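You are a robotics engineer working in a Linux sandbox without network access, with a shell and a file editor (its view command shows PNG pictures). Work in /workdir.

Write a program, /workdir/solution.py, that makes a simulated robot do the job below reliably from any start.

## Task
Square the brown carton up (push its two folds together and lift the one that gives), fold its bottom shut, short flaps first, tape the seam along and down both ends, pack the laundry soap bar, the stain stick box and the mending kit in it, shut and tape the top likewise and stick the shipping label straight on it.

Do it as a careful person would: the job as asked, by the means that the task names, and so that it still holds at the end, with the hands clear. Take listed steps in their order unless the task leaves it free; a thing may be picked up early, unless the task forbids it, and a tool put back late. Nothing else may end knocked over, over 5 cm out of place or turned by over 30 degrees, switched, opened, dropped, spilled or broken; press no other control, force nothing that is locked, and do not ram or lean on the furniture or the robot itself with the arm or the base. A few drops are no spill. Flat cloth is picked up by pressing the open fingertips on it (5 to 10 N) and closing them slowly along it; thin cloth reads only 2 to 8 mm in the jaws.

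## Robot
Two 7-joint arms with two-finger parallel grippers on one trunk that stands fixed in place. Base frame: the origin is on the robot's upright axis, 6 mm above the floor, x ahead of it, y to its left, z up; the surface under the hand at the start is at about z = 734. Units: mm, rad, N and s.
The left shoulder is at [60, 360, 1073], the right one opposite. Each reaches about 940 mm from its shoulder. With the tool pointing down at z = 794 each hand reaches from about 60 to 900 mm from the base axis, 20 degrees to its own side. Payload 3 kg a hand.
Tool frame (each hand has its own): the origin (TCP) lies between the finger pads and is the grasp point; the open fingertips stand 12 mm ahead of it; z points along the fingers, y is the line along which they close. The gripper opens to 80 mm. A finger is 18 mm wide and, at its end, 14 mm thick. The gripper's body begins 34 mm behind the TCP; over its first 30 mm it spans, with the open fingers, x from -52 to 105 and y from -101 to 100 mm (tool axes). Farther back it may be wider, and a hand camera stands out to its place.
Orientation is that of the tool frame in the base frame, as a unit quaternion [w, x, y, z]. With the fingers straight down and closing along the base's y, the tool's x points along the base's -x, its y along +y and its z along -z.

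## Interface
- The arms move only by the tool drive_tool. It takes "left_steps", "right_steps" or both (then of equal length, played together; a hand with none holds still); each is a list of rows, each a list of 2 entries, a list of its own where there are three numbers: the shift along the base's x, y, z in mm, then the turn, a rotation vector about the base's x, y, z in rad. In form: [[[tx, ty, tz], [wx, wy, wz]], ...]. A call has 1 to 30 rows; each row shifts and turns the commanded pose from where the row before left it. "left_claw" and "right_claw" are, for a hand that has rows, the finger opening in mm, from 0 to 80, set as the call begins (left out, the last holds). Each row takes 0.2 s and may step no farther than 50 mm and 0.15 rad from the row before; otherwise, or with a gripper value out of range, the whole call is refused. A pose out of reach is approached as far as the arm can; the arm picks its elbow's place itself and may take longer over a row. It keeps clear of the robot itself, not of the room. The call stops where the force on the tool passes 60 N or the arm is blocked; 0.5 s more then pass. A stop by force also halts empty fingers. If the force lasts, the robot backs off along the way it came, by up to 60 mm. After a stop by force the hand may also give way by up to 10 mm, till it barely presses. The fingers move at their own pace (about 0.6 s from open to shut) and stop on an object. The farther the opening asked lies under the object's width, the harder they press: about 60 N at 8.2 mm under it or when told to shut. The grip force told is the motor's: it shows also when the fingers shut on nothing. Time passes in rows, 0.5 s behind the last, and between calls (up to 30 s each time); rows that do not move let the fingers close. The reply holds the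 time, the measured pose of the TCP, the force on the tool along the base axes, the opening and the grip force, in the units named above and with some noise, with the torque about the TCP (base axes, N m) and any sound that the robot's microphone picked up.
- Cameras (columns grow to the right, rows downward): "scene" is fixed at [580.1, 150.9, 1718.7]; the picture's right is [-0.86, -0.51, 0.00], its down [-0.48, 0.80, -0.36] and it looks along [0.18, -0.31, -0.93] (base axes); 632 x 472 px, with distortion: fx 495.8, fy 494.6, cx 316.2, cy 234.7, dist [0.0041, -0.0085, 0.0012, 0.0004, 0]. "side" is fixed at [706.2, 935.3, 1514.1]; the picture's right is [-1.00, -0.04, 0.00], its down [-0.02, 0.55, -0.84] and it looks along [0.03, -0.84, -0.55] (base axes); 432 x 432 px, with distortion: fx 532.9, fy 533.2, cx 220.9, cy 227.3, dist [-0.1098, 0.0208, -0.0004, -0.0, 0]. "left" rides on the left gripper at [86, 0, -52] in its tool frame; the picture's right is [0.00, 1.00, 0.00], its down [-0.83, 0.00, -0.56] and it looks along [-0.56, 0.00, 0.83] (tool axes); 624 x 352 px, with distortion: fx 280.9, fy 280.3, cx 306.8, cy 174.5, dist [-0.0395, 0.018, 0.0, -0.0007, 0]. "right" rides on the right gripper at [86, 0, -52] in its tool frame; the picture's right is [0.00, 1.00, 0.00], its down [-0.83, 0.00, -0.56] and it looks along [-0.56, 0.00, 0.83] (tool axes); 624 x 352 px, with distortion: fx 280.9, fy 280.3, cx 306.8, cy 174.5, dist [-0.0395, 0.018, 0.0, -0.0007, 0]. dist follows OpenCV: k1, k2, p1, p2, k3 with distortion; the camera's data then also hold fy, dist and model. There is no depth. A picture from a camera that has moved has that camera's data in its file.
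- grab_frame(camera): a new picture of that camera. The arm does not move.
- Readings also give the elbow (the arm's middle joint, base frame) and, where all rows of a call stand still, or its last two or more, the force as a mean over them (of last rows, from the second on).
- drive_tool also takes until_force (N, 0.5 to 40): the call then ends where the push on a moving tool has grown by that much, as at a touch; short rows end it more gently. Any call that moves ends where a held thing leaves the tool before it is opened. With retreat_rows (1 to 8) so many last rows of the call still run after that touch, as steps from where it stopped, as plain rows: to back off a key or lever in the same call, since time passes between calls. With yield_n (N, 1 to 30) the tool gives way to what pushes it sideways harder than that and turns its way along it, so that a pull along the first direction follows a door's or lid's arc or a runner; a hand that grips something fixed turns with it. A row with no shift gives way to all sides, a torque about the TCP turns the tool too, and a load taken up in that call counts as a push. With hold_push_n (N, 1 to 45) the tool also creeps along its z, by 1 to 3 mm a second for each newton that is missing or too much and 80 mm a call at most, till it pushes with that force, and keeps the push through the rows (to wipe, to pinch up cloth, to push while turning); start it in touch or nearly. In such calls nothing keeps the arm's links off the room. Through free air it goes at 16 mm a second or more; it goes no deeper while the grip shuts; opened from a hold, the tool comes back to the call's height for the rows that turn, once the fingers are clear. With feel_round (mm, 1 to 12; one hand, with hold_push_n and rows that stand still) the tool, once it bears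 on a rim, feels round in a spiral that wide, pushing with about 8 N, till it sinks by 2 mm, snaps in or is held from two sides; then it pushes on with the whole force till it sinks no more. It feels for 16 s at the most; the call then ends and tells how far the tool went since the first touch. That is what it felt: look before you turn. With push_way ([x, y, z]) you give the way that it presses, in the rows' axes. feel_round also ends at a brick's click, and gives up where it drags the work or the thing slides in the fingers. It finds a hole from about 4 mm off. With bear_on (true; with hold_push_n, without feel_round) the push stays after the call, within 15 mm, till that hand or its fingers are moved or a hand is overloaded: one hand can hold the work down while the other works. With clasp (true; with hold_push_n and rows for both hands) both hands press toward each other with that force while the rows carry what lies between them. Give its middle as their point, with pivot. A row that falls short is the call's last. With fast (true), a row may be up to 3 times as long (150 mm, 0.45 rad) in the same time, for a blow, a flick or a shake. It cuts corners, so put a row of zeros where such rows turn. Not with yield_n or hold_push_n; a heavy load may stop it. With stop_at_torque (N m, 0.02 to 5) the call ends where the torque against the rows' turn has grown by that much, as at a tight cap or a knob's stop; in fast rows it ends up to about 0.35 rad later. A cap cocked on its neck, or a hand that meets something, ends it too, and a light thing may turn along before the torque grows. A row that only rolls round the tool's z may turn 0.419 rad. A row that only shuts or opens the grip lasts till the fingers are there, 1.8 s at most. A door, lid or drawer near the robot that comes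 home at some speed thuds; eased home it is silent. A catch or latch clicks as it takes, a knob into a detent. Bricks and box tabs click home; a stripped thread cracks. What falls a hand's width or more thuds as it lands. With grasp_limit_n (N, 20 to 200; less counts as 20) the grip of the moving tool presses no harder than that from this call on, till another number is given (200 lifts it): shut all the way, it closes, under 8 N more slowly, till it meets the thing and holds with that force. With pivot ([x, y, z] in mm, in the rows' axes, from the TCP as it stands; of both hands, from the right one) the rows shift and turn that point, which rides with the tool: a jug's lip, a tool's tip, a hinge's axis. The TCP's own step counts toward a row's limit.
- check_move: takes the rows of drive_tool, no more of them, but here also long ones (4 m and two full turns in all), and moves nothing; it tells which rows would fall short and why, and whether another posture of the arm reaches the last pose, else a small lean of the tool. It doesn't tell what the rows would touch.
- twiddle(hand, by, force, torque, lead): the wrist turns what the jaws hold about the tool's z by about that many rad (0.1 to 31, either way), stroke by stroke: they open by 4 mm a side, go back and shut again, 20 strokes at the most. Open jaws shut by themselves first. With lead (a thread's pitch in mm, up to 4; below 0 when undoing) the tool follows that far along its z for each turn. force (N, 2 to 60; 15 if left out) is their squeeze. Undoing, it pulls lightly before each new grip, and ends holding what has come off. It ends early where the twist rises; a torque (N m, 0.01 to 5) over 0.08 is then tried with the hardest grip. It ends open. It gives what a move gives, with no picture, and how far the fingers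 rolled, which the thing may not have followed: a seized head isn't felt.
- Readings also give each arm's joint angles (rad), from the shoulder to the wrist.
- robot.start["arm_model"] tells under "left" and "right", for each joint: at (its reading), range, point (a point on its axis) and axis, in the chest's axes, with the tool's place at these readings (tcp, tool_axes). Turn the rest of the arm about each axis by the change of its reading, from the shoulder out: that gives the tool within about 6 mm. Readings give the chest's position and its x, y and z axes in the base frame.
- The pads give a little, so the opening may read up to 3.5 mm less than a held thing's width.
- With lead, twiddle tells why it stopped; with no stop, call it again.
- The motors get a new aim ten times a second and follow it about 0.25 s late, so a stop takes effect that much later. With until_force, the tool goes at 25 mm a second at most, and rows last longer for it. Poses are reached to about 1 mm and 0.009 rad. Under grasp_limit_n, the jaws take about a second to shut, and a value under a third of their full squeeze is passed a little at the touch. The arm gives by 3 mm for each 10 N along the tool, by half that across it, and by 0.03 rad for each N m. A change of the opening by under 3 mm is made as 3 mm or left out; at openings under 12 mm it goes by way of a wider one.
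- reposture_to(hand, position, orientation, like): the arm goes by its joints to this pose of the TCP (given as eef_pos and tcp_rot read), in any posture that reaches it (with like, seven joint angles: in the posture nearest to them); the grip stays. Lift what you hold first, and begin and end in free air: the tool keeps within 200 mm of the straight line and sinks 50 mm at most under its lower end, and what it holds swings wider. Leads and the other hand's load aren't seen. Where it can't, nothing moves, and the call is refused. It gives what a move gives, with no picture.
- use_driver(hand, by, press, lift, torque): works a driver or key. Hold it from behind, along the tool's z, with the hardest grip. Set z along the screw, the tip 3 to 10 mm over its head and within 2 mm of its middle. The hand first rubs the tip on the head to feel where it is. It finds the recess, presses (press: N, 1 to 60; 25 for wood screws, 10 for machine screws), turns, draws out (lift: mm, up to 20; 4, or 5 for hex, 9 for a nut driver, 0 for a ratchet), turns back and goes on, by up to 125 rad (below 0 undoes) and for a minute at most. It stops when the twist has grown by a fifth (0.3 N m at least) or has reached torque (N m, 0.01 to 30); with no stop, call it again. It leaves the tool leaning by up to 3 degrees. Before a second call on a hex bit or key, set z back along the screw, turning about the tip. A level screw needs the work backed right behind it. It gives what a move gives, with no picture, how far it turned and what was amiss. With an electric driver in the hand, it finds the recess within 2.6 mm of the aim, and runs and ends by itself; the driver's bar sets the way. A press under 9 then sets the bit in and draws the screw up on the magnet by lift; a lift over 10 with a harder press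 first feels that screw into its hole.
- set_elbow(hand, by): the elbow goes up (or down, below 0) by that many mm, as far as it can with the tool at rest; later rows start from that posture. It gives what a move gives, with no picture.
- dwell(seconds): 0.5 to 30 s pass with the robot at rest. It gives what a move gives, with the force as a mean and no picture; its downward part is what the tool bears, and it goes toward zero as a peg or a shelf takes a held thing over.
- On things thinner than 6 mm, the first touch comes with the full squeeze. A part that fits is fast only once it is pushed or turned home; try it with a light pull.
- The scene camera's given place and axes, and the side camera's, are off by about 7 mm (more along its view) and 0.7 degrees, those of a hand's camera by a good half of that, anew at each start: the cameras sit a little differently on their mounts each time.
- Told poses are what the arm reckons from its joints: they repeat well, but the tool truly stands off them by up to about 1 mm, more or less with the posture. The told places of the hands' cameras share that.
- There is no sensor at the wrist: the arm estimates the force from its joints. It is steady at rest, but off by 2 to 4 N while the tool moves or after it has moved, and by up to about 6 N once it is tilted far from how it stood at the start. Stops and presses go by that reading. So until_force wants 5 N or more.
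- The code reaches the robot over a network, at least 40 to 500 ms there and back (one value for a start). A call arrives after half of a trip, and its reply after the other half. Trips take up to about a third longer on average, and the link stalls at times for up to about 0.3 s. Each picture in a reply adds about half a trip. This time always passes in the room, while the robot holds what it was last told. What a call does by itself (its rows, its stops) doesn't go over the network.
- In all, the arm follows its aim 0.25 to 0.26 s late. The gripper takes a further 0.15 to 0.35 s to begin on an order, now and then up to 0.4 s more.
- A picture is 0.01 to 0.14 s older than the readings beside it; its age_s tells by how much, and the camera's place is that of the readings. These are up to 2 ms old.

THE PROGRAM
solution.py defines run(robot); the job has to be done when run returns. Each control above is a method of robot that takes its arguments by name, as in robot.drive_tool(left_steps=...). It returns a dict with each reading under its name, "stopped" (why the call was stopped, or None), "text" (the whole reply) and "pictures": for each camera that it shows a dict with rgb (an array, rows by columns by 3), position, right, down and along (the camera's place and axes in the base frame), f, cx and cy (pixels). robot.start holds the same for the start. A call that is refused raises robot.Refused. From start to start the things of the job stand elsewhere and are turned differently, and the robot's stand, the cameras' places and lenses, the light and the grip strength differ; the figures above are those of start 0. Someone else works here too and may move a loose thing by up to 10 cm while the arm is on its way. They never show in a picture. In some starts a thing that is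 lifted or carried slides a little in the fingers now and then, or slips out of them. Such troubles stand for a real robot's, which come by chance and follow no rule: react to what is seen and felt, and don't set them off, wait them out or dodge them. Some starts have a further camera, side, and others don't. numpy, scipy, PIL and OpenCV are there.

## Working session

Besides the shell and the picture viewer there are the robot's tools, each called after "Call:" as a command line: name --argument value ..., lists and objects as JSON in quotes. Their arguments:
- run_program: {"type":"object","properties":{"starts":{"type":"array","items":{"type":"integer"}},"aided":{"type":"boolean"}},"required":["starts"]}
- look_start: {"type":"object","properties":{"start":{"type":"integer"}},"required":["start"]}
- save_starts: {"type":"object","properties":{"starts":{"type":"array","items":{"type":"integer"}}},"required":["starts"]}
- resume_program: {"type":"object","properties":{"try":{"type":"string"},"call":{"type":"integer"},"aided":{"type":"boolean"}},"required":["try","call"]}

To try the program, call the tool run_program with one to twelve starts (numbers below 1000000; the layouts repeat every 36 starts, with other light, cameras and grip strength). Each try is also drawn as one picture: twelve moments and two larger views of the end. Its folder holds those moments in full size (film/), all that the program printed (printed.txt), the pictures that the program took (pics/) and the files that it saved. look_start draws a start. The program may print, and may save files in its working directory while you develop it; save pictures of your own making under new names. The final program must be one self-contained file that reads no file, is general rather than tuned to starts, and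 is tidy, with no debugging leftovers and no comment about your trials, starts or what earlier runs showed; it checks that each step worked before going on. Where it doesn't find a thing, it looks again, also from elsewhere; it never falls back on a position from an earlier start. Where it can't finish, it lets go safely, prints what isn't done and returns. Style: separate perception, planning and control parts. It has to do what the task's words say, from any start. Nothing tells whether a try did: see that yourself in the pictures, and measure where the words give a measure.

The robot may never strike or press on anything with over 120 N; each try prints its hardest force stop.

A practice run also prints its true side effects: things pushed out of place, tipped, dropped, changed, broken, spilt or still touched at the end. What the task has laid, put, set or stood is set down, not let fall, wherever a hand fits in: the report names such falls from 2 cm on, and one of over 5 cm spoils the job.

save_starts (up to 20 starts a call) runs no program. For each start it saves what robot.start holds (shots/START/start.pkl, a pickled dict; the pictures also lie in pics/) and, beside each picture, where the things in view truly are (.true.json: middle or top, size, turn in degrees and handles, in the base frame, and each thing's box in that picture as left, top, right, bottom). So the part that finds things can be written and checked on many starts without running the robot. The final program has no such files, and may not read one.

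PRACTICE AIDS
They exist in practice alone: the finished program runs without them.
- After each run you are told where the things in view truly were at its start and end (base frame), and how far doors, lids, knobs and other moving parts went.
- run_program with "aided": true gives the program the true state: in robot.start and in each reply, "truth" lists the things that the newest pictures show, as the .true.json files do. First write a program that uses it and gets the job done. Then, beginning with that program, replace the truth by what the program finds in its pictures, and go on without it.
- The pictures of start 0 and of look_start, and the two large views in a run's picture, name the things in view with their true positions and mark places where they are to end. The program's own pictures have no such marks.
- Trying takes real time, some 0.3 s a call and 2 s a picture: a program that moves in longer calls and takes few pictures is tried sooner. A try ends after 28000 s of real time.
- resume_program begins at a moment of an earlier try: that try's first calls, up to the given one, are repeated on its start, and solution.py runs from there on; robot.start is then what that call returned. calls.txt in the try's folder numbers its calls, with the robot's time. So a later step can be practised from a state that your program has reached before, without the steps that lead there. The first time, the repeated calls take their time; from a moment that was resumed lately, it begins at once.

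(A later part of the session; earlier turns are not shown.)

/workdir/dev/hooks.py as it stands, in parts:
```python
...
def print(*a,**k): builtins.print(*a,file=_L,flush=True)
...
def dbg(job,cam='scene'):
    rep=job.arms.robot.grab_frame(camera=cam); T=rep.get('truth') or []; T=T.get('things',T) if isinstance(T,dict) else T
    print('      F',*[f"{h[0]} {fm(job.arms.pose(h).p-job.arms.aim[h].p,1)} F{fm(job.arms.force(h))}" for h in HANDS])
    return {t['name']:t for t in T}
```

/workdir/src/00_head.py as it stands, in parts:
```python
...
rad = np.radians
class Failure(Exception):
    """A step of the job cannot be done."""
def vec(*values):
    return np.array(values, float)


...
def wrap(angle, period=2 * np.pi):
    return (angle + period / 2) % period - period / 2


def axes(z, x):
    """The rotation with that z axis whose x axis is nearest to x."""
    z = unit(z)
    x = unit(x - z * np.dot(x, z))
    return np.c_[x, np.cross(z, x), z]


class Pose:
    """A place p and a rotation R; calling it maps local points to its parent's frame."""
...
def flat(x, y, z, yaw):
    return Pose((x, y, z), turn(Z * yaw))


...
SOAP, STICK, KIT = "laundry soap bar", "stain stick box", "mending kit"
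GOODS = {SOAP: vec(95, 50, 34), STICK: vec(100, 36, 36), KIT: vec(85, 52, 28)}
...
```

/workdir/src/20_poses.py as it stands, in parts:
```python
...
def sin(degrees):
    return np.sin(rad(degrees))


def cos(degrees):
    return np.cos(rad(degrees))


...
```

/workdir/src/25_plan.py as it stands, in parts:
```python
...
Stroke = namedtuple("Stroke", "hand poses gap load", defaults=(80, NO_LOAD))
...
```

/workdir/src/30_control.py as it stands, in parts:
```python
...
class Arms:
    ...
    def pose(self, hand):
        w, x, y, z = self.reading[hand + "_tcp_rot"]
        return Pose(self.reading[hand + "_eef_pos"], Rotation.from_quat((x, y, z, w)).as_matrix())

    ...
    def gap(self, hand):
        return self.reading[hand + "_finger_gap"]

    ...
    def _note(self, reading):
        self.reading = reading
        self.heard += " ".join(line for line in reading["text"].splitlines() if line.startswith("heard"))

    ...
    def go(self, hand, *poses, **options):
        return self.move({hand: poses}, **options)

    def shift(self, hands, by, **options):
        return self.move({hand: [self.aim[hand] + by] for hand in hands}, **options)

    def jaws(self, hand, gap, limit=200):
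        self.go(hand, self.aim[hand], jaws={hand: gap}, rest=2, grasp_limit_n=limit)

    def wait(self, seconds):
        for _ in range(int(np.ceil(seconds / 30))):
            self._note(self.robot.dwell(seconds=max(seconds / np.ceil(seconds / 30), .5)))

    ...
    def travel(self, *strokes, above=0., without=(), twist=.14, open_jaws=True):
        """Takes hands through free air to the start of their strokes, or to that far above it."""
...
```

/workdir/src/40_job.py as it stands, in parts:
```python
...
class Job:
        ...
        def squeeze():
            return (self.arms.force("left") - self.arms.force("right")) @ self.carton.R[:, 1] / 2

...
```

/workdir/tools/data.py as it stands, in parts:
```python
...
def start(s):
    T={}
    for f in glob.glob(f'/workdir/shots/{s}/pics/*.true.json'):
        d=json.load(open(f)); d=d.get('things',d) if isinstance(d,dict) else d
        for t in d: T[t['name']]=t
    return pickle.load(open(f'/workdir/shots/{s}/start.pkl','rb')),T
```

Call:
run_program --starts '[2]' --aided true

```text
start 2: the program ran to its end; ended at 128 s after 72 calls; force stops 0; side effects: none; picture: runs/043_start2/film.png
truly, at the start (base frame, mm): brown carton middle [602.0, -132.0, 735.0], turned -84.0 degrees; laundry soap bar middle [576.0, 73.0, 750.0], turned 175.0 degrees; brown carton inside top [557.0, -137.0, 821.0], turned -84.0 degrees; stain stick box middle [439.0, 116.0, 751.0], turned -74.0 degrees; mending kit middle [608.0, 188.0, 747.0], turned -167.0 degrees; shipping label middle [728.0, 148.0, 808.0], turned -100.0 degrees; brown carton back wall middle [618.0, -301.0, 744.0], turned to 178.0 degrees (shut 90.0, open 0.0); brown carton back top flap middle [712.0, -292.0, 744.0],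 turned to 0.0 degrees (shut 90.0, open 0.0); brown carton right wall middle [622.0, -336.0, 738.0], turned to 2.0 degrees (shut 90.0, open 0.0); brown carton back bottom flap middle [525.0, -310.0, 744.0], turned to 0.0 degrees (shut 90.0, open 0.0); brown carton right top flap middle [711.0, -327.0, 738.0], turned to -0.0 degrees (shut 90.0, open 0.0); brown carton right bottom flap middle [532.0, -345.0, 738.0], turned to -0.0 degrees (shut 90.0, open 0.0); brown carton left wall middle [598.0, -97.0, 741.0], turned to 2.0 degrees (shut 90.0, open 0.0); brown carton front top flap middle [695.0, -123.0, 735.0], turned to 0.0 degrees (shut 90.0, open 0.0); brown carton left top flap middle [688.0, -88.0, 741.0], turned to 0.0 degrees (shut 90.0, open 0.0); brown carton front bottom flap middle [508.0, -141.0, 735.0], turned to 0.0 degrees (shut 90.0, open 0.0)
truly, at the end (base frame, mm): brown carton middle [602.0, -132.0, 735.0], turned -84.0 degrees; laundry soap bar middle [576.0, 73.0, 750.0], turned 175.0 degrees; brown carton inside top [557.0, -137.0, 821.0], turned -84.0 degrees; stain stick box middle [439.0, 116.0, 751.0], turned -74.0 degrees; mending kit middle [608.0, 188.0, 747.0], turned -167.0 degrees; shipping label middle [728.0, 148.0, 808.0], turned -100.0 degrees; brown carton back wall middle [618.0, -301.0, 744.0], turned to 178.0 degrees (shut 90.0, open 0.0); brown carton back top flap middle [712.0, -292.0, 744.0], turned to 0.0 degrees (shut 90.0, open 0.0); brown carton right wall middle [622.0, -336.0, 738.0], turned to 2.0 degrees (shut 90.0, open 0.0); brown carton back bottom flap middle [525.0, -310.0, 744.0], turned to 0.0 degrees (shut 90.0, open 0.0); brown carton right top flap middle [711.0, -327.0, 738.0], turned to -0.0 degrees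 (shut 90.0, open 0.0); brown carton right bottom flap middle [532.0, -345.0, 738.0], turned to -0.0 degrees (shut 90.0, open 0.0); brown carton left wall middle [598.0, -97.0, 741.0], turned to 2.0 degrees (shut 90.0, open 0.0); brown carton front top flap middle [695.0, -123.0, 735.0], turned to 0.0 degrees (shut 90.0, open 0.0); brown carton left top flap middle [688.0, -88.0, 741.0], turned to 0.0 degrees (shut 90.0, open 0.0); brown carton front bottom flap middle [508.0, -141.0, 735.0], turned to 0.0 degrees (shut 90.0, open 0.0)
truly, parts that move: brown carton back wall turns from 90 (shut) to 0 (open) degrees: 178 at the start, 178 to 178 on the way, 178 at the end; brown carton back top flap turns from 90 (shut) to 0 (open) degrees: 0 at the start, 0 to 0 on the way, 0 at the end; brown carton right wall turns from 90 (shut) to 0 (open) degrees: 2 at the start, 2 to 2 on the way, 2 at the end; brown carton back bottom flap turns from 90 (shut) to 0 (open) degrees: 0 at the start, 0 to 0 on the way, 0 at the end; brown carton right top flap turns from 90 (shut) to 0 (open) degrees: -0 at the start, -0 to -0 on the way, -0 at the end; brown carton right bottom flap turns from 90 (shut) to 0 (open) degrees: -0 at the start, -0 to -0 on the way, -0 at the end; brown carton left wall turns from 90 (shut) to 0 (open) degrees: 2 at the start, 2 to 2 on the way, 2 at the end; brown carton front top flap turns from 90 (shut) to 0 (open) degrees: 0 at the start, 0 to 0 on the way, 0 at the end
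FAILED step 0 call 72: Failure x sim 128s real 70s
```

```bash
cd /workdir; grep -h "^PH" $(./last)/log.txt
```

```text
PH 200 80>80.0 60>60.0 40.3>40.0 50.3>50.0 40.3>40.0 70.2>70.0 40.3>40.0 44.6>45.0 40.3>40.0 20.2>20.0 14>14.0 40.3>40.0 0>0.0 40.3>40.0 8>8.0 40.3>40.0 80>80.0 40.3>40.0
PH 20 80>80.0 60>59.0 40.3>40.0 50.3>50.0 40.3>40.0 70.2>70.0 40.3>40.0 44.6>45.0 40.3>42.0 20.2>21.6 14>14.0 40.3>39.8 0>0.0 40.3>40.0 8>13.0 40.3>40.0 80>80.0 40.3>40.0
PH 60 80>80.0 60>60.0 40.3>40.0 50.3>50.0 40.3>40.0 70.2>70.0 40.3>40.0 44.6>45.0 40.3>40.0 20.2>20.0 14>14.0 40.3>40.0 0>0.0 40.3>40.0 8>8.0 40.3>40.0 80>80.0 40.3>40.0
PH small 80>80.0 50>50.0 51>50.0 52>53.0 53.4>53.0 52>53.0 50.3>50.0 49>50.0 47.7>47.0 44.4>44.0
PH moving 80>80.0 50.3>50.0 40.3>40.0 50.6>51.0 40.3>40.0 60.3>60.0 14>14.2 40.3>40.2
```

```bash
cd /workdir; cat > dev/x3.py <<'E'
def _x(self):
    arms=self.arms; hand='left'; sc=self.scene
    T0={t['name']:t for t in (lambda T:T.get('things',T) if isinstance(T,dict) else T)(arms.robot.start['truth'])}
    sc.table=T0[STICK]['centre'][2]-18
    def where(name,T):
        t=T[name]; y=rad(t['yaw']); y=wrap(y-rad(100 if name==STICK else 10),np.pi)+rad(100 if name==STICK else 10)
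        return flat(t['centre'][0],t['centre'][1],sc.table,y)
    def phase(W,want):
        seen=[]
        for _ in range(14):
            arms.jaws(hand,W+14)
            seen.append(arms.gap(hand))
            if abs(wrap(arms.gap(hand)-want,1))<.11: break
            arms.shift([hand],Z*(.3 if len(seen)%2 else -.3),jaws={hand:W+2},grasp_limit_n=20)
        return seen
    for name in (STICK,):
        L,W,H=GOODS[name]; T=T0
        for off in (14,22,30):
            grip=where(name,T)@Pose((-off,0,H-14),axes(vec(-sin(20),0,-cos(20)),X))
            if off==14: arms.travel(Stroke(hand,[grip],W+20),above=100); T=dbg(self,hand); arms.go(hand,grip+30*Z); arms.go(hand,grip+100*Z); T=dbg(self,hand); grip=where(name,T)@Pose((-off,0,H-14),axes(vec(-sin(20),0,-cos(20)),X)); arms.go(hand,grip+50*Z)
            arms.go(hand,grip,step=8,rest=1)
            arms.jaws(hand,W+1)
            seen=phase(W,.4); g=arms.gap(hand); arms.jaws(hand,W-.6+wrap(g-.4,1)); F=arms.squeeze(hand); gap=arms.gap(hand)
            arms.shift([hand],20*Z,step=10); arms.wait(4); t=dbg(self,hand)[name]; arms.shift([hand],-20*Z,step=4)
            print('PH off',off,seen,'->',gap,F,'tilt',t.get('tilt'),'z',round(t['centre'][2]-sc.table-H/2,1),arms.heard)
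            arms.jaws(hand,W+14); T=dbg(self,hand)
        for want in (.6,.2,.2,.2):
            seen=phase(W,want); g=arms.gap(hand); arms.jaws(hand,W-1+want+wrap(g-want,1)); print('PH',len(seen),g,'->',arms.gap(hand),arms.squeeze(hand),arms.heard)
        arms.jaws(hand,W+6)
        try:
            r=arms.robot.twiddle(hand=hand,by=-.1,force=6,lead=-1); arms._note(r); arms.aim[hand]=arms.pose(hand); print('PH twiddle',arms.gap(hand),arms.squeeze(hand),arms.heard,[l for l in r['text'].split('\n') if not l.startswith(('left_','right_','chest'))])
        except arms.robot.Refused as e: print('PH',e)
        arms.jaws(hand,W+6); arms.jaws(hand,0,limit=20); arms.wait(1); print('PH hard',arms.gap(hand),arms.squeeze(hand),arms.heard)
    raise Failure('x')
Job.steps=lambda self:[('x',lambda:_x(self))]
E
./build extra=dev/x3.py
```

```text
(no output)
```

Call:
run_program --starts '[2,110,146]' --aided true

```text
start 2: the program ran to its end; ended at 76 s after 50 calls; force stops 0; side effects: pc stick is still touched; picture: runs/044_start2/film.png
truly, at the start (base frame, mm): brown carton middle [602.0, -132.0, 735.0], turned -84.0 degrees; laundry soap bar middle [576.0, 73.0, 750.0], turned 175.0 degrees; brown carton inside top [557.0, -137.0, 821.0], turned -84.0 degrees; stain stick box middle [439.0, 116.0, 751.0], turned -74.0 degrees; mending kit middle [608.0, 188.0, 747.0], turned -167.0 degrees; shipping label middle [728.0, 148.0, 808.0], turned -100.0 degrees; brown carton back wall middle [618.0, -301.0, 744.0], turned to 178.0 degrees (shut 90.0, open 0.0); brown carton back top flap middle [712.0, -292.0, 744.0], turned to 0.0 degrees (shut 90.0, open 0.0); brown carton right wall middle [622.0, -336.0, 738.0], turned to 2.0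 degrees (shut 90.0, open 0.0); brown carton back bottom flap middle [525.0, -310.0, 744.0], turned to 0.0 degrees (shut 90.0, open 0.0); brown carton right top flap middle [711.0, -327.0, 738.0], turned to -0.0 degrees (shut 90.0, open 0.0); brown carton right bottom flap middle [532.0, -345.0, 738.0], turned to -0.0 degrees (shut 90.0, open 0.0); brown carton left wall middle [598.0, -97.0, 741.0], turned to 2.0 degrees (shut 90.0, open 0.0); brown carton front top flap middle [695.0, -123.0, 735.0], turned to 0.0 degrees (shut 90.0, open 0.0); brown carton left top flap middle [688.0, -88.0, 741.0], turned to 0.0 degrees (shut 90.0, open 0.0); brown carton front bottom flap middle [508.0, -141.0, 735.0], turned to 0.0 degrees (shut 90.0, open 0.0)
truly, at the end (base frame, mm): laundry soap bar middle [576.0, 73.0, 750.0], turned 175.0 degrees; brown carton inside top [557.0, -137.0, 821.0], turned -84.0 degrees; stain stick box middle [439.0, 115.0, 751.0], turned -74.0 degrees; mending kit middle [608.0, 188.0, 747.0], turned -167.0 degrees; shipping label middle [728.0, 148.0, 808.0], turned -100.0 degrees; brown carton left bottom flap middle [509.0, -106.0, 741.0], turned to 0.0 degrees (shut 90.0, open 0.0); brown carton front bottom flap middle [508.0, -141.0, 735.0], turned to 0.0 degrees (shut 90.0, open 0.0); brown carton left wall middle [598.0, -97.0, 741.0], turned to 2.0 degrees (shut 90.0, open 0.0); brown carton back wall middle [618.0, -301.0, 744.0], turned to 178.0 degrees (shut 90.0, open 0.0); brown carton back top flap middle [712.0, -292.0, 744.0], turned to 0.0 degrees (shut 90.0, open 0.0); brown carton right wall middle [622.0, -336.0, 738.0], turned to 2.0 degrees (shut 90.0, open 0.0); brown carton back bottom flap middle [525.0, -310.0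, 744.0], turned to 0.0 degrees (shut 90.0, open 0.0); brown carton right top flap middle [711.0, -327.0, 738.0], turned to -0.0 degrees (shut 90.0, open 0.0); brown carton right bottom flap middle [532.0, -345.0, 738.0], turned to -0.0 degrees (shut 90.0, open 0.0); brown carton front top flap middle [695.0, -123.0, 735.0], turned to 0.0 degrees (shut 90.0, open 0.0); brown carton left top flap middle [688.0, -88.0, 741.0], turned to 0.0 degrees (shut 90.0, open 0.0)
truly, parts that move: brown carton back wall turns from 90 (shut) to 0 (open) degrees: 178 at the start, 178 to 178 on the way, 178 at the end; brown carton back top flap turns from 90 (shut) to 0 (open) degrees: 0 at the start, 0 to 0 on the way, 0 at the end; brown carton right wall turns from 90 (shut) to 0 (open) degrees: 2 at the start, 2 to 2 on the way, 2 at the end; brown carton back bottom flap turns from 90 (shut) to 0 (open) degrees: 0 at the start, 0 to 0 on the way, 0 at the end; brown carton right top flap turns from 90 (shut) to 0 (open) degrees: -0 at the start, -0 to -0 on the way, -0 at the end; brown carton right bottom flap turns from 90 (shut) to 0 (open) degrees: -0 at the start, -0 to -0 on the way, -0 at the end; brown carton left wall turns from 90 (shut) to 0 (open) degrees: 2 at the start, 2 to 2 on the way, 2 at the end; brown carton front top flap turns from 90 (shut) to 0 (open) degrees: 0 at the start, 0 to 0 on the way, 0 at the end
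FAILED step 0 call 50: Stopped stopped in row 3 (left hand): the held thing left the tool; the commanded pose is now the measured one sim 76s real 55s

start 110: the program ran to its end; ended at 254 s after 139 calls; force stops 0; side effects: pc stick is still touched; picture: runs/044_start110/film.png
truly, at the start (base frame, mm): brown carton middle [602.0, -132.0, 735.0], turned -84.0 degrees; laundry soap bar middle [576.0, 73.0, 750.0], turned 175.0 degrees; brown carton inside top [557.0, -137.0, 821.0], turned -84.0 degrees; stain stick box middle [439.0, 116.0, 751.0], turned -74.0 degrees; mending kit middle [608.0, 188.0, 747.0], turned -167.0 degrees; shipping label middle [728.0, 148.0, 808.0], turned -100.0 degrees; brown carton back wall middle [618.0, -301.0, 744.0], turned to 178.0 degrees (shut 90.0, open 0.0); brown carton back bottom flap middle [525.0, -310.0, 744.0], turned to 0.0 degrees (shut 90.0, open 0.0); brown carton left wall middle [598.0, -97.0, 741.0], turned to 2.0 degrees (shut 90.0, open 0.0); brown carton front bottom flap middle [508.0, -141.0, 735.0], turned to 0.0 degrees (shut 90.0, open 0.0); brown carton left bottom flap middle [509.0, -106.0, 741.0], turned to 0.0 degrees (shut 90.0, open 0.0); brown carton back top flap middle [712.0, -292.0, 744.0], turned to 0.0 degrees (shut 90.0, open 0.0); brown carton front top flap middle [695.0, -123.0, 735.0], turned to 0.0 degrees (shut 90.0, open 0.0); brown carton left top flap middle [688.0, -88.0, 741.0], turned to 0.0 degrees (shut 90.0, open 0.0); label feeder middle [754.0, 144.0, 770.0], turned -100.0 degrees; blue tape gun middle [752.0, -485.0, 762.0], turned 3.0 degrees
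truly, at the end (base frame, mm): brown carton middle [602.0, -132.0, 735.0], turned -84.0 degrees; laundry soap bar middle [576.0, 73.0, 750.0], turned 175.0 degrees; brown carton inside top [557.0, -137.0, 821.0], turned -84.0 degrees; stain stick box middle [439.0, 115.0, 751.0], turned -74.0 degrees; mending kit middle [608.0, 188.0, 747.0], turned -167.0 degrees; shipping label middle [728.0, 148.0, 808.0], turned -100.0 degrees; brown carton left bottom flap middle [509.0, -106.0, 741.0], turned to 0.0 degrees (shut 90.0, open 0.0); brown carton front bottom flap middle [508.0, -141.0, 735.0], turned to 0.0 degrees (shut 90.0, open 0.0); brown carton left wall middle [598.0, -97.0, 741.0], turned to 2.0 degrees (shut 90.0, open 0.0); brown carton back wall middle [618.0, -301.0, 744.0], turned to 178.0 degrees (shut 90.0, open 0.0); brown carton back bottom flap middle [525.0, -310.0, 744.0], turned to 0.0 degrees (shut 90.0, open 0.0); brown carton back top flap middle [712.0, -292.0, 744.0], turned to 0.0 degrees (shut 90.0, open 0.0); brown carton front top flap middle [695.0, -123.0, 735.0], turned to 0.0 degrees (shut 90.0, open 0.0); brown carton left top flap middle [688.0, -88.0, 741.0], turned to 0.0 degrees (shut 90.0, open 0.0); label feeder middle [754.0, 144.0, 770.0], turned -100.0 degrees; blue tape gun middle [752.0, -485.0, 762.0], turned 3.0 degrees
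truly, parts that move: brown carton back wall turns from 90 (shut) to 0 (open) degrees: 178 at the start, 178 to 178 on the way, 178 at the end; brown carton back bottom flap turns from 90 (shut) to 0 (open) degrees: 0 at the start, 0 to 0 on the way, 0 at the end; brown carton left wall turns from 90 (shut) to 0 (open) degrees: 2 at the start, 2 to 2 on the way, 2 at the end; brown carton front bottom flap turns from 90 (shut) to 0 (open) degrees: 0 at the start, 0 to 0 on the way, 0 at the end; brown carton left bottom flap turns from 90 (shut) to 0 (open) degrees: 0 at the start, 0 to 0 on the way, 0 at the end; brown carton back top flap turns from 90 (shut) to 0 (open) degrees: 0 at the start, 0 to 0 on the way, 0 at the end; brown carton front top flap turns from 90 (shut) to 0 (open) degrees: 0 at the start, 0 to 0 on the way, 0 at the end; brown carton left top flap turns from 90 (shut) to 0 (open) degrees: 0 at the start, 0 to 0 on the way, 0 at the end
FAILED step 0 call 139: Stopped stopped in row 3 (left hand): the held thing left the tool; the commanded pose is now the measured one sim 254s real 167s

start 146: the program ran to its end; ended at 236 s after 125 calls; force stops 0; side effects: pc stick broken; pc stick is still touched; picture: runs/044_start146/film.png
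truly, at the start (base frame, mm): brown carton middle [602.0, -132.0, 735.0], turned -84.0 degrees; laundry soap bar middle [576.0, 73.0, 750.0], turned 175.0 degrees; brown carton inside top [557.0, -137.0, 821.0], turned -84.0 degrees; stain stick box middle [439.0, 116.0, 751.0], turned -74.0 degrees; mending kit middle [608.0, 188.0, 747.0], turned -167.0 degrees; shipping label middle [728.0, 148.0, 808.0], turned -100.0 degrees; brown carton back bottom flap middle [525.0, -310.0, 744.0], turned to 0.0 degrees (shut 90.0, open 0.0); brown carton front bottom flap middle [508.0, -141.0, 735.0], turned to 0.0 degrees (shut 90.0, open 0.0); label feeder middle [754.0, 144.0, 770.0], turned -100.0 degrees; brown carton left bottom flap middle [509.0, -106.0, 741.0], turned to 0.0 degrees (shut 90.0, open 0.0); brown carton back wall middle [618.0, -301.0, 744.0], turned to 178.0 degrees (shut 90.0, open 0.0); brown carton left wall middle [598.0, -97.0, 741.0], turned to 2.0 degrees (shut 90.0, open 0.0); brown carton back top flap middle [712.0, -292.0, 744.0], turned to 0.0 degrees (shut 90.0, open 0.0); brown carton front top flap middle [695.0, -123.0, 735.0], turned to 0.0 degrees (shut 90.0, open 0.0); brown carton left top flap middle [688.0, -88.0, 741.0], turned to 0.0 degrees (shut 90.0, open 0.0)
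truly, at the end (base frame, mm): brown carton middle [602.0, -132.0, 735.0], turned -84.0 degrees; laundry soap bar middle [576.0, 73.0, 750.0], turned 175.0 degrees; brown carton inside top [557.0, -137.0, 821.0], turned -84.0 degrees; stain stick box middle [434.0, 120.0, 751.0], turned -69.0 degrees; mending kit middle [608.0, 188.0, 747.0], turned -167.0 degrees; shipping label middle [728.0, 148.0, 808.0], turned -100.0 degrees; brown carton left bottom flap middle [509.0, -106.0, 741.0], turned to 0.0 degrees (shut 90.0, open 0.0); brown carton front bottom flap middle [508.0, -141.0, 735.0], turned to 0.0 degrees (shut 90.0, open 0.0); brown carton left wall middle [598.0, -97.0, 741.0], turned to 2.0 degrees (shut 90.0, open 0.0); brown carton left top flap middle [688.0, -88.0, 741.0], turned to 0.0 degrees (shut 90.0, open 0.0); label feeder middle [754.0, 144.0, 770.0], turned -100.0 degrees; brown carton front top flap middle [695.0, -123.0, 735.0], turned to 0.0 degrees (shut 90.0, open 0.0); brown carton back bottom flap middle [525.0, -310.0, 744.0], turned to 0.0 degrees (shut 90.0, open 0.0); brown carton back wall middle [618.0, -301.0, 744.0], turned to 178.0 degrees (shut 90.0, open 0.0); brown carton back top flap middle [712.0, -292.0, 744.0], turned to 0.0 degrees (shut 90.0, open 0.0)
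truly, parts that move: brown carton back bottom flap turns from 90 (shut) to 0 (open) degrees: 0 at the start, 0 to 0 on the way, 0 at the end; brown carton front bottom flap turns from 90 (shut) to 0 (open) degrees: 0 at the start, 0 to 0 on the way, 0 at the end; brown carton left bottom flap turns from 90 (shut) to 0 (open) degrees: 0 at the start, 0 to 0 on the way, 0 at the end; brown carton back wall turns from 90 (shut) to 0 (open) degrees: 178 at the start, 178 to 178 on the way, 178 at the end; brown carton left wall turns from 90 (shut) to 0 (open) degrees: 2 at the start, 2 to 2 on the way, 2 at the end; brown carton back top flap turns from 90 (shut) to 0 (open) degrees: 0 at the start, 0 to 0 on the way, 0 at the end; brown carton front top flap turns from 90 (shut) to 0 (open) degrees: 0 at the start, 0 to 0 on the way, 0 at the end; brown carton left top flap turns from 90 (shut) to 0 (open) degrees: 0 at the start, 0 to 0 on the way, 0 at the end
FAILED step 0 call 125: Failure x sim 236s real 159s
```

```bash
cd /workdir; for d in runs/044*; do echo $d; grep -h -E "^PH|FAILED" $d/log.txt | cut -c1-420; done
```

```text
runs/044_start110
PH off 14 [50.2, 50.2, 50.2, 50.2, 50.2, 50.2, 50.2, 50.2, 50.2, 50.2, 50.5] -> 36.0 2.4 tilt 0 z 19.0 
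PH off 22 [49.8, 49.8, 49.8, 49.8, 49.8, 49.8, 49.8, 49.8, 49.8, 49.8, 49.5] -> 36.0 1.8 tilt 0 z 20.0 
PH off 30 [49.8, 49.8, 49.8, 49.8, 50.2, 50.2, 50.2, 50.2, 50.2, 50.2, 50.2, 50.2, 50.2, 49.8] -> 35.6 5.3 tilt 0 z 20.0 
PH 3 49.5 -> 36.0 1.8 
FAILED step 0 call 139: Stopped stopped in row 3 (left hand): the held thing left the tool; the commanded pose is now the measured one
runs/044_start146
PH off 14 [50.0, 50.0, 50.0, 50.0, 50.0, 50.0, 50.0, 50.0, 49.6, 49.6, 50.0, 49.6, 49.6, 49.6] -> 35.4 2.5 tilt 0 z 19.0 
PH off 22 [49.6, 49.6, 49.6, 49.6, 49.6, 49.6, 49.6, 49.6, 49.6, 50.3] -> 35.7 1.7 tilt 14 z 11.0 
PH off 30 [49.6, 49.6, 49.6, 49.6, 49.6, 49.6, 49.6, 49.6, 49.6, 49.6, 49.6, 49.6, 50.3] -> 35.7 1.3 tilt 11 z 9.0 
PH 1 49.6 -> 35.4 0.0 heard: crack
PH 4 50.3 -> 35.4 0.1 heard: crack
PH 1 50.3 -> 35.4 0.1 heard: crack
PH 1 50.3 -> 35.4 0.1 heard: crack
PH twiddle 33.7 0.1 heard: crack ['time: 228.7', 'fingers rolled: -0.105', 'strokes: 1']
PH hard 20.4 16.6 heard: crack
FAILED step 0 call 125: Failure x
runs/044_start2
PH off 14 [50.0, 50.4] -> 35.8 1.8 tilt 0 z 20.0 
FAILED step 0 call 50: Stopped stopped in row 3 (left hand): the held thing left the tool; the commanded pose is now the measured one
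```

```bash
cd /workdir; ls runs | sed -n 20,45p | tr '\n' ' '; echo; for d in runs/02[3-9]*; do echo "== $d $(wc -l < $d/log.txt) $(grep -c -i crack $d/log.txt)"; done; ls dev
```

```text
022_start2 023_start2 024_start2 024_start38 024_start74 025_start38 025_start74 026_start74 027_start2 027_start74 028_start2 028_start74 029_start5 029_start74 029_start9 030_start2 031_start2 032_start2 033_start2 034_start5 035_start5 036_start4 036_start5 037_start5 038_start5 039_start5 
== runs/023_start2 19 0
== runs/024_start2  
== runs/024_start38  
== runs/024_start74  
== runs/025_start38 1 0
== runs/025_start74 1 0
== runs/026_start74 35 0
== runs/027_start2 40 1
== runs/027_start74 40 2
== runs/028_start2 85 0
== runs/028_start74 85 1
== runs/029_start5 64 0
== runs/029_start74 60 0
== runs/029_start9 62 0
bkin.py
e1.py
e10.py
e11.py
e12.py
e13.py
e14.py
e2.py
e3.py
e4.py
e5.py
e6.py
e7.py
e8.py
e9.py
hooks.py
kin.py
layouts.pkl
lib0.py
sq.py
trace.txt
why.py
x1.py
x2.py
x3.pybash: runs/024_start2/log.txt: No such file or directory
grep: runs/024_start2/log.txt: No such file or directory
bash: runs/024_start38/log.txt: No such file or directory
grep: runs/024_start38/log.txt: No such file or directory
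bash: runs/024_start74/log.txt: No such file or directory
grep: runs/024_start74/log.txt: No such file or directory
```

```bash
cd /workdir; for d in 026_start74 027_start2 028_start2; do echo == $d; cut -c1-110 runs/$d/log.txt | head -42; done
```

```text
== 026_start74
dict_keys(['stopped', 'text', 'every row is in reach', 'truth', 'pictures'])
57 {} 1.70 57.0 0.1 | 2.80 57.0 0.1 | 4.00 57.0 0.1 | 5.20 57.0 0.0
51 {} 1.00 51.0 0.0 | 2.10 51.0 0.0 | 3.30 51.0 0.0 | 4.50 51.0 0.1
48 {} 1.30 48.0 0.0 | 2.50 48.0 0.0 | 3.60 48.0 0.0 | 4.80 48.0 0.0
70 {} 1.30 70.1 0.1 | 2.40 70.1 0.1 | 3.60 70.1 0.0 | 4.80 70.1 0.1
57 {} 1.20 57.0 0.0 | 2.40 57.0 0.1 | 3.50 57.0 0.1 | 4.70 57.0 0.1
51 {'grasp_limit_n': 20} 1.00 51.0 0.0 | 2.20 51.0 0.1 | 3.40 51.0 0.0 | 4.60 51.0 0.1
48 {} 1.30 48.0 0.2 | 2.50 48.0 0.1 | 3.60 48.0 0.0 | 4.80 48.0 0.0
70 {} 1.30 70.1 0.1 | 2.50 70.1 0.0 | 3.70 70.1 0.1 | 4.80 70.1 0.1
51 {} 1.50 52.0 0.1 | 2.70 52.0 0.0 | 3.80 52.0 0.2 | 5.00 52.0 0.2
70 {'grasp_limit_n': 200} 1.20 70.1 0.1 | 2.40 70.1 0.1 | 3.60 70.1 0.1 | 4.70 70.1 0.0
[95.0, 50.0, 34.0]
55 {} 1.10 55.0 0.0 | 2.20 55.0 0.2 | 3.40 55.0 0.2 | 4.50 55.0 0.0
49 {} 1.10 50.1 18.3 | 2.20 50.1 19.1 | 3.40 50.1 18.9 | 4.50 50.1 18.3
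55 {} 1.10 55.0 0.0 | 2.30 55.0 0.0 | 3.40 55.0 0.0 | 4.60 55.0 0.0
49 {} 1.50 49.9 18.4 | 2.70 49.9 18.9 | 3.80 49.9 18.4 | 5.00 49.9 18.6
53 {} 1.30 53.0 0.0 | 2.50 53.0 0.1 | 3.70 53.0 0.1 | 4.80 53.0 0.1
48 {} 1.10 49.9 18.6 | 2.20 49.9 18.6 | 3.40 49.9 18.7 | 4.50 49.9 18.5
55 {} 1.30 55.0 0.0 | 2.50 55.0 0.1 | 3.70 55.0 0.1 | 4.80 55.0 0.0
49.5 {} 1.10 49.9 12.3 | 2.30 49.9 15.1 | 3.40 49.9 31.0 | 4.60 49.9 30.7
55 {} 1.10 55.0 0.1 | 2.20 55.0 0.1 | 3.40 55.0 0.0 | 4.50 55.0 0.1
47 {} 1.30 49.9 18.5 | 2.40 49.9 19.0 | 3.60 49.9 17.7 | 4.80 49.9 18.7
55 {} 1.20 55.0 0.0 | 2.40 55.0 0.0 | 3.50 55.0 0.0 | 4.70 55.0 0.1
49 {'grasp_limit_n': 20} 1.00 49.9 18.3 | 2.20 49.9 18.2 | 3.40 49.9 18.0 | 4.70 49.9 19.1
55 {} 1.20 55.0 0.0 | 2.30 55.0 0.1 | 3.50 55.0 0.1 | 4.70 55.0 0.1
49 {} 1.00 49.9 18.8 | 2.20 49.9 18.2 | 3.30 49.9 18.9 | 4.50 49.9 18.8
55 {} 1.30 55.0 0.1 | 2.40 55.0 0.1 | 3.60 55.0 0.0 | 4.80 55.0 0.1
0 {} 1.20 49.9 18.3 | 2.40 49.9 18.8 | 3.60 49.9 18.5 | 4.70 49.9 18.6
70 {} 1.30 70.1 0.2 | 2.40 70.1 0.1 | 3.60 70.1 0.0 | 4.80 70.1 0.1
0 {} 1.80 49.9 18.9 | 3.00 49.9 18.8 | 4.20 49.9 18.6 | 5.30 49.9 18.5
55 {} 1.60 55.0 0.1 | 2.80 55.0 0.1 | 3.90 55.0 0.0 | 5.10 55.0 0.1
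45 {} 1.20 49.9 18.4 | 2.40 49.9 18.3 | 3.50 49.9 18.9 | 4.70 49.9 18.7
55 {} 1.20 55.0 0.0 | 2.40 55.0 0.1 | 3.60 55.0 0.1 | 4.70 55.0 0.1
0 {'grasp_limit_n': 20} 1.30 49.9 18.7 | 2.40 49.9 18.1 | 3.60 49.9 18.6 | 4.70 49.9 18.7
70 {} 1.10 70.1 0.0 | 2.30 70.1 0.0 | 3.40 70.1 0.0 | 4.60 70.1 0.0
== 027_start2
[85.0, 52.0, 28.0]
55  55.0 0.0 
0 {'grasp_limit_n': 20} 49.6 17.1 | 47.8 16.1 | 47.8 15.9 | 47.8 16.0 
55  54.8 0.0 
0 {'grasp_limit_n': 20} 47.6 16.4 | 47.6 16.4 | 47.6 16.7 | 47.6 15.8 ['heard: crack']
55  54.6 0.1 
0 {'grasp_limit_n': 20} 47.4 16.0 | 47.4 16.6 | 47.4 16.8 | 47.4 16.5 
55  55.4 0.1 
49  49.4 0.0 | 49.4 0.1 | 49.4 0.0 | 49.4 0.0 
55  55.4 0.0 
49  48.6 0.5 | 48.6 0.4 | 48.6 1.1 | 48.6 0.5 
70  69.6 0.0 
0  47.2 16.6 | 47.2 16.8 | 47.2 16.8 | 47.2 16.4 
70  70.2 0.1 
0  47.0 16.9 | 47.0 17.1 | 47.0 16.8 | 47.0 16.5 
70  70.0 0.1 
0  47.0 16.5 | 47.0 16.5 | 47.0 15.7 | 47.0 16.1 
57  57.0 0.0 
51  51.0 0.1 | 51.0 0.0 | 51.0 0.1 | 51.0 0.1 
70  70.0 0.0 
[100.0, 36.0, 36.0]
39  40.8 0.0 
0 {'grasp_limit_n': 20} 34.2 15.4 | 33.8 15.7 | 33.8 16.2 | 33.8 16.3 
39  38.8 0.1 
0 {'grasp_limit_n': 20} 33.8 16.0 | 33.6 16.7 | 33.6 16.5 | 33.6 16.2 
39  38.8 0.0 
0 {'grasp_limit_n': 20} 33.4 16.1 | 33.4 16.8 | 33.4 16.4 | 33.4 16.4 
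39  39.4 0.0 
33  33.6 14.4 | 33.0 3.4 | 33.0 3.5 | 33.0 3.6 
39  39.0 0.0 
33  33.2 0.8 | 33.2 0.7 | 33.2 1.3 | 33.2 0.9 
54  54.2 0.0 
0  32.4 17.9 | 32.4 17.8 | 32.4 18.0 | 32.4 18.2 
54  54.4 0.1 
0  32.4 17.3 | 32.4 17.6 | 32.4 17.5 | 32.4 17.6 
54  54.4 0.0 
0  32.4 17.4 | 32.4 18.4 | 32.4 17.9 | 32.4 18.3 
41  41.4 0.1 
35  35.4 0.1 | 35.4 0.0 | 35.4 0.0 | 35.4 0.1 
54  54.4 0.1 
== 028_start2
60.0: 60.0 
55.2: 55.0 
60.0: 60.0 
55.4: 55.0 
60.0: 60.0 
55.6: 56.0 
60.0: 60.0 
55.8: 56.0 

70.0: 70.0 
60.0: 61.0 
55.2: 55.0 
60.0: 60.0 
55.4: 57.0 
60.0: 60.0 
55.6: 57.0 
60.0: 60.0 
55.8: 57.0 

59.2: 60.0 
55.2: 54.0 
59.4: 59.0 
55.4: 55.0 
59.6: 60.0 
55.6: 57.0 
59.8: 60.0 
55.8: 57.0 

[85.0, 52.0, 28.0]
57.0: 57.0 
52.2: 52.0 | 52.0 

57.0: 57.0 
52.0: 52.0 | 52.0 

57.0: 57.0 
51.8: 52.0 | 52.0 

57.0: 57.0 
51.6: 52.0 | 52.0 

57.0: 57.0 
```

```bash
cd /workdir; for d in 028_start74 028_start2; do echo == $d; sed -n '29,200p' runs/$d/log.txt | grep -v '^$' | cut -c1-70 | paste - - | head -24; done; echo; cut -c1-100 runs/027_start74/log.txt | sed -n '1,7p;20,27p'; grep -l "55.2" dev/*.py | head; ls runs/028_start74
```

```text
== 028_start74
[85.0, 52.0, 28.0]	57.0: 57.0 
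52.2: 52.2 F0.6 | 52.2 	57.0: 57.1 
52.0: 52.2 | 52.2 F0.5 	57.0: 57.1 
51.8: 52.2 | 52.2 	57.0: 57.1 
51.6: 51.8 F1.7 | 51.8 F2.2 	57.0: 56.8 
51.4: 51.2 F7.4 | 51.2 F6.6 	53.0 9.8 [-15.8   4.1   0.7] [657.0, 190.0, 805.0] 4
70.0: 69.8 	[100.0, 36.0, 36.0]
41.0: 40.6 	36.2: 36.8 | 36.8 
41.0: 40.8 	36.0: 36.2 F1.1 | 36.2 F1.2 
41.0: 41.1 	35.8: 36.2 | 36.2 
41.0: 41.1 	35.6: 35.8 F2.2 | 35.8 F2.0 
41.0: 40.8 	35.4: 33.4 F24.0 | 35.0 ['heard: crack']
41.0: 41.0 	35.2: 35.0 | 35.0 
41.0: 41.0 	35.0: 35.0 | 35.0 
41.0: 41.0 	34.8: 35.0 | 35.0 
41.0: 41.0 	34.6: 35.0 | 35.0 
41.0: 41.0 	34.4: 33.9 | 33.9 
41.0: 41.0 	34.2: 33.9 | 33.9 
41.0: 41.0 	34.0: 35.0 | 35.0 
35.0 0.1 [-2.4  2.9  0.5] [438.0, 116.0, 751.0] 0	54.0: 54.1 
== 028_start2
[85.0, 52.0, 28.0]	57.0: 57.0 
52.2: 52.0 | 52.0 	57.0: 57.0 
52.0: 52.0 | 52.0 	57.0: 57.0 
51.8: 52.0 | 52.0 	57.0: 57.0 
51.6: 52.0 | 52.0 	57.0: 57.0 
51.4: 51.6 F3.1 | 51.6 F3.7 	51.6 3.8 [-3.9 -0.6 -3.3] [652.0, 186.0, 801.0] 7
70.0: 69.6 	[100.0, 36.0, 36.0]
41.0: 41.8 	36.2: 35.8 | 35.8 
41.0: 40.8 	36.0: 34.8 | 34.8 
41.0: 40.8 	35.8: 34.8 | 34.8 
41.0: 40.8 	35.6: 34.8 | 34.8 
41.0: 40.8 	35.4: 35.0 | 35.0 
41.0: 41.0 	35.2: 35.6 | 35.6 
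41.0: 40.4 	35.0: 34.4 | 34.4 
41.0: 40.4 	34.8: 34.4 | 34.4 
41.0: 40.4 	34.6: 34.8 | 34.8 
41.0: 40.8 	34.4: 34.8 | 34.8 
41.0: 40.8 	34.2: 33.6 | 33.6 
41.0: 40.8 	34.0: 34.8 | 34.8 
34.8 0.0 [-0.3  0.4 -2.2] [438.0, 60.0, 751.0] 0	54.0: 53.8 

[85.0, 52.0, 28.0]
55  55.0 0.0 
0 {'grasp_limit_n': 20} 48.0 17.2 | 45.9 16.4 | 45.9 16.1 | 45.9 15.8 ['heard: crack']
55  54.9 0.1 
0 {'grasp_limit_n': 20} 45.3 16.4 | 45.3 16.7 | 45.3 16.6 | 45.3 17.2 
55  55.4 0.1 
0 {'grasp_limit_n': 20} 45.0 17.5 | 44.8 17.1 | 44.8 16.8 | 44.8 17.0 
70  70.4 0.0 
[100.0, 36.0, 36.0]
39  38.6 0.1 
0 {'grasp_limit_n': 20} 33.3 15.9 | 32.3 16.3 | 32.3 16.3 | 32.3 15.9 
39  39.4 0.2 
0 {'grasp_limit_n': 20} 32.0 17.4 | 32.0 16.9 | 32.0 17.1 | 32.0 17.1 ['heard: crack']
39  39.0 0.1 
0 {'grasp_limit_n': 20} 31.7 17.7 | 31.7 17.3 | 31.7 16.8 | 31.7 17.5 
calls.txt
film
film.png
log.txt
pics
printed.txt
solution.py
```

```bash
cd /workdir; cat > dev/x3.py <<'E'
def _x(self):
    arms=self.arms; hand='left'; sc=self.scene
    T0={t['name']:t for t in (lambda T:T.get('things',T) if isinstance(T,dict) else T)(arms.robot.start['truth'])}
    sc.table=T0[STICK]['centre'][2]-18
    def where(name,T):
        t=T[name]; y=rad(t['yaw']); c=rad(100 if name==STICK else 190); y=wrap(y-c,np.pi)+c
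        return flat(t['centre'][0],t['centre'][1],sc.table,y)
    def show(): return f'{arms.gap(hand)}/{arms.squeeze(hand)}'
    for name in (STICK,KIT):
        L,W,H=GOODS[name]; T=T0; off=22; lean=20 if name==STICK else 0
        G=lambda: where(name,T)@Pose((-off,0,H-12),axes(vec(-sin(lean),0,-cos(lean)),X))
        arms.travel(Stroke(hand,[G()],W+20),above=100); arms.go(hand,G()+30*Z); arms.go(hand,G()+100*Z); T=dbg(self,hand); arms.go(hand,G()+50*Z)
        arms.go(hand,G(),step=8,rest=1)
        for ask in (W-1,W-1,W-1.5,W-2,W-2.5):
            arms.jaws(hand,ask+3); o=[show()]; arms.jaws(hand,ask,limit=20); o.append(show())
            for _ in range(3): arms.wait(.5); o.append(show())
            if arms.squeeze(hand)>1:
                try:
                    arms.shift([hand],20*Z,step=10); arms.wait(4); o.append(show()); t=dbg(self,hand)[name]; o.append(f"tilt {t.get('tilt')}"); arms.shift([hand],-20*Z,step=4)
                except Stopped as e: o.append(str(e)[:60]); arms.go(hand,G())
            print('PH',name[:5],ask,*o,arms.heard); arms.heard=''
        arms.jaws(hand,W+14); arms.shift([hand],100*Z)
    raise Failure('x')
Job.steps=lambda self:[('x',lambda:_x(self))]
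E
./build extra=dev/x3.py
```

```text
(no output)
```

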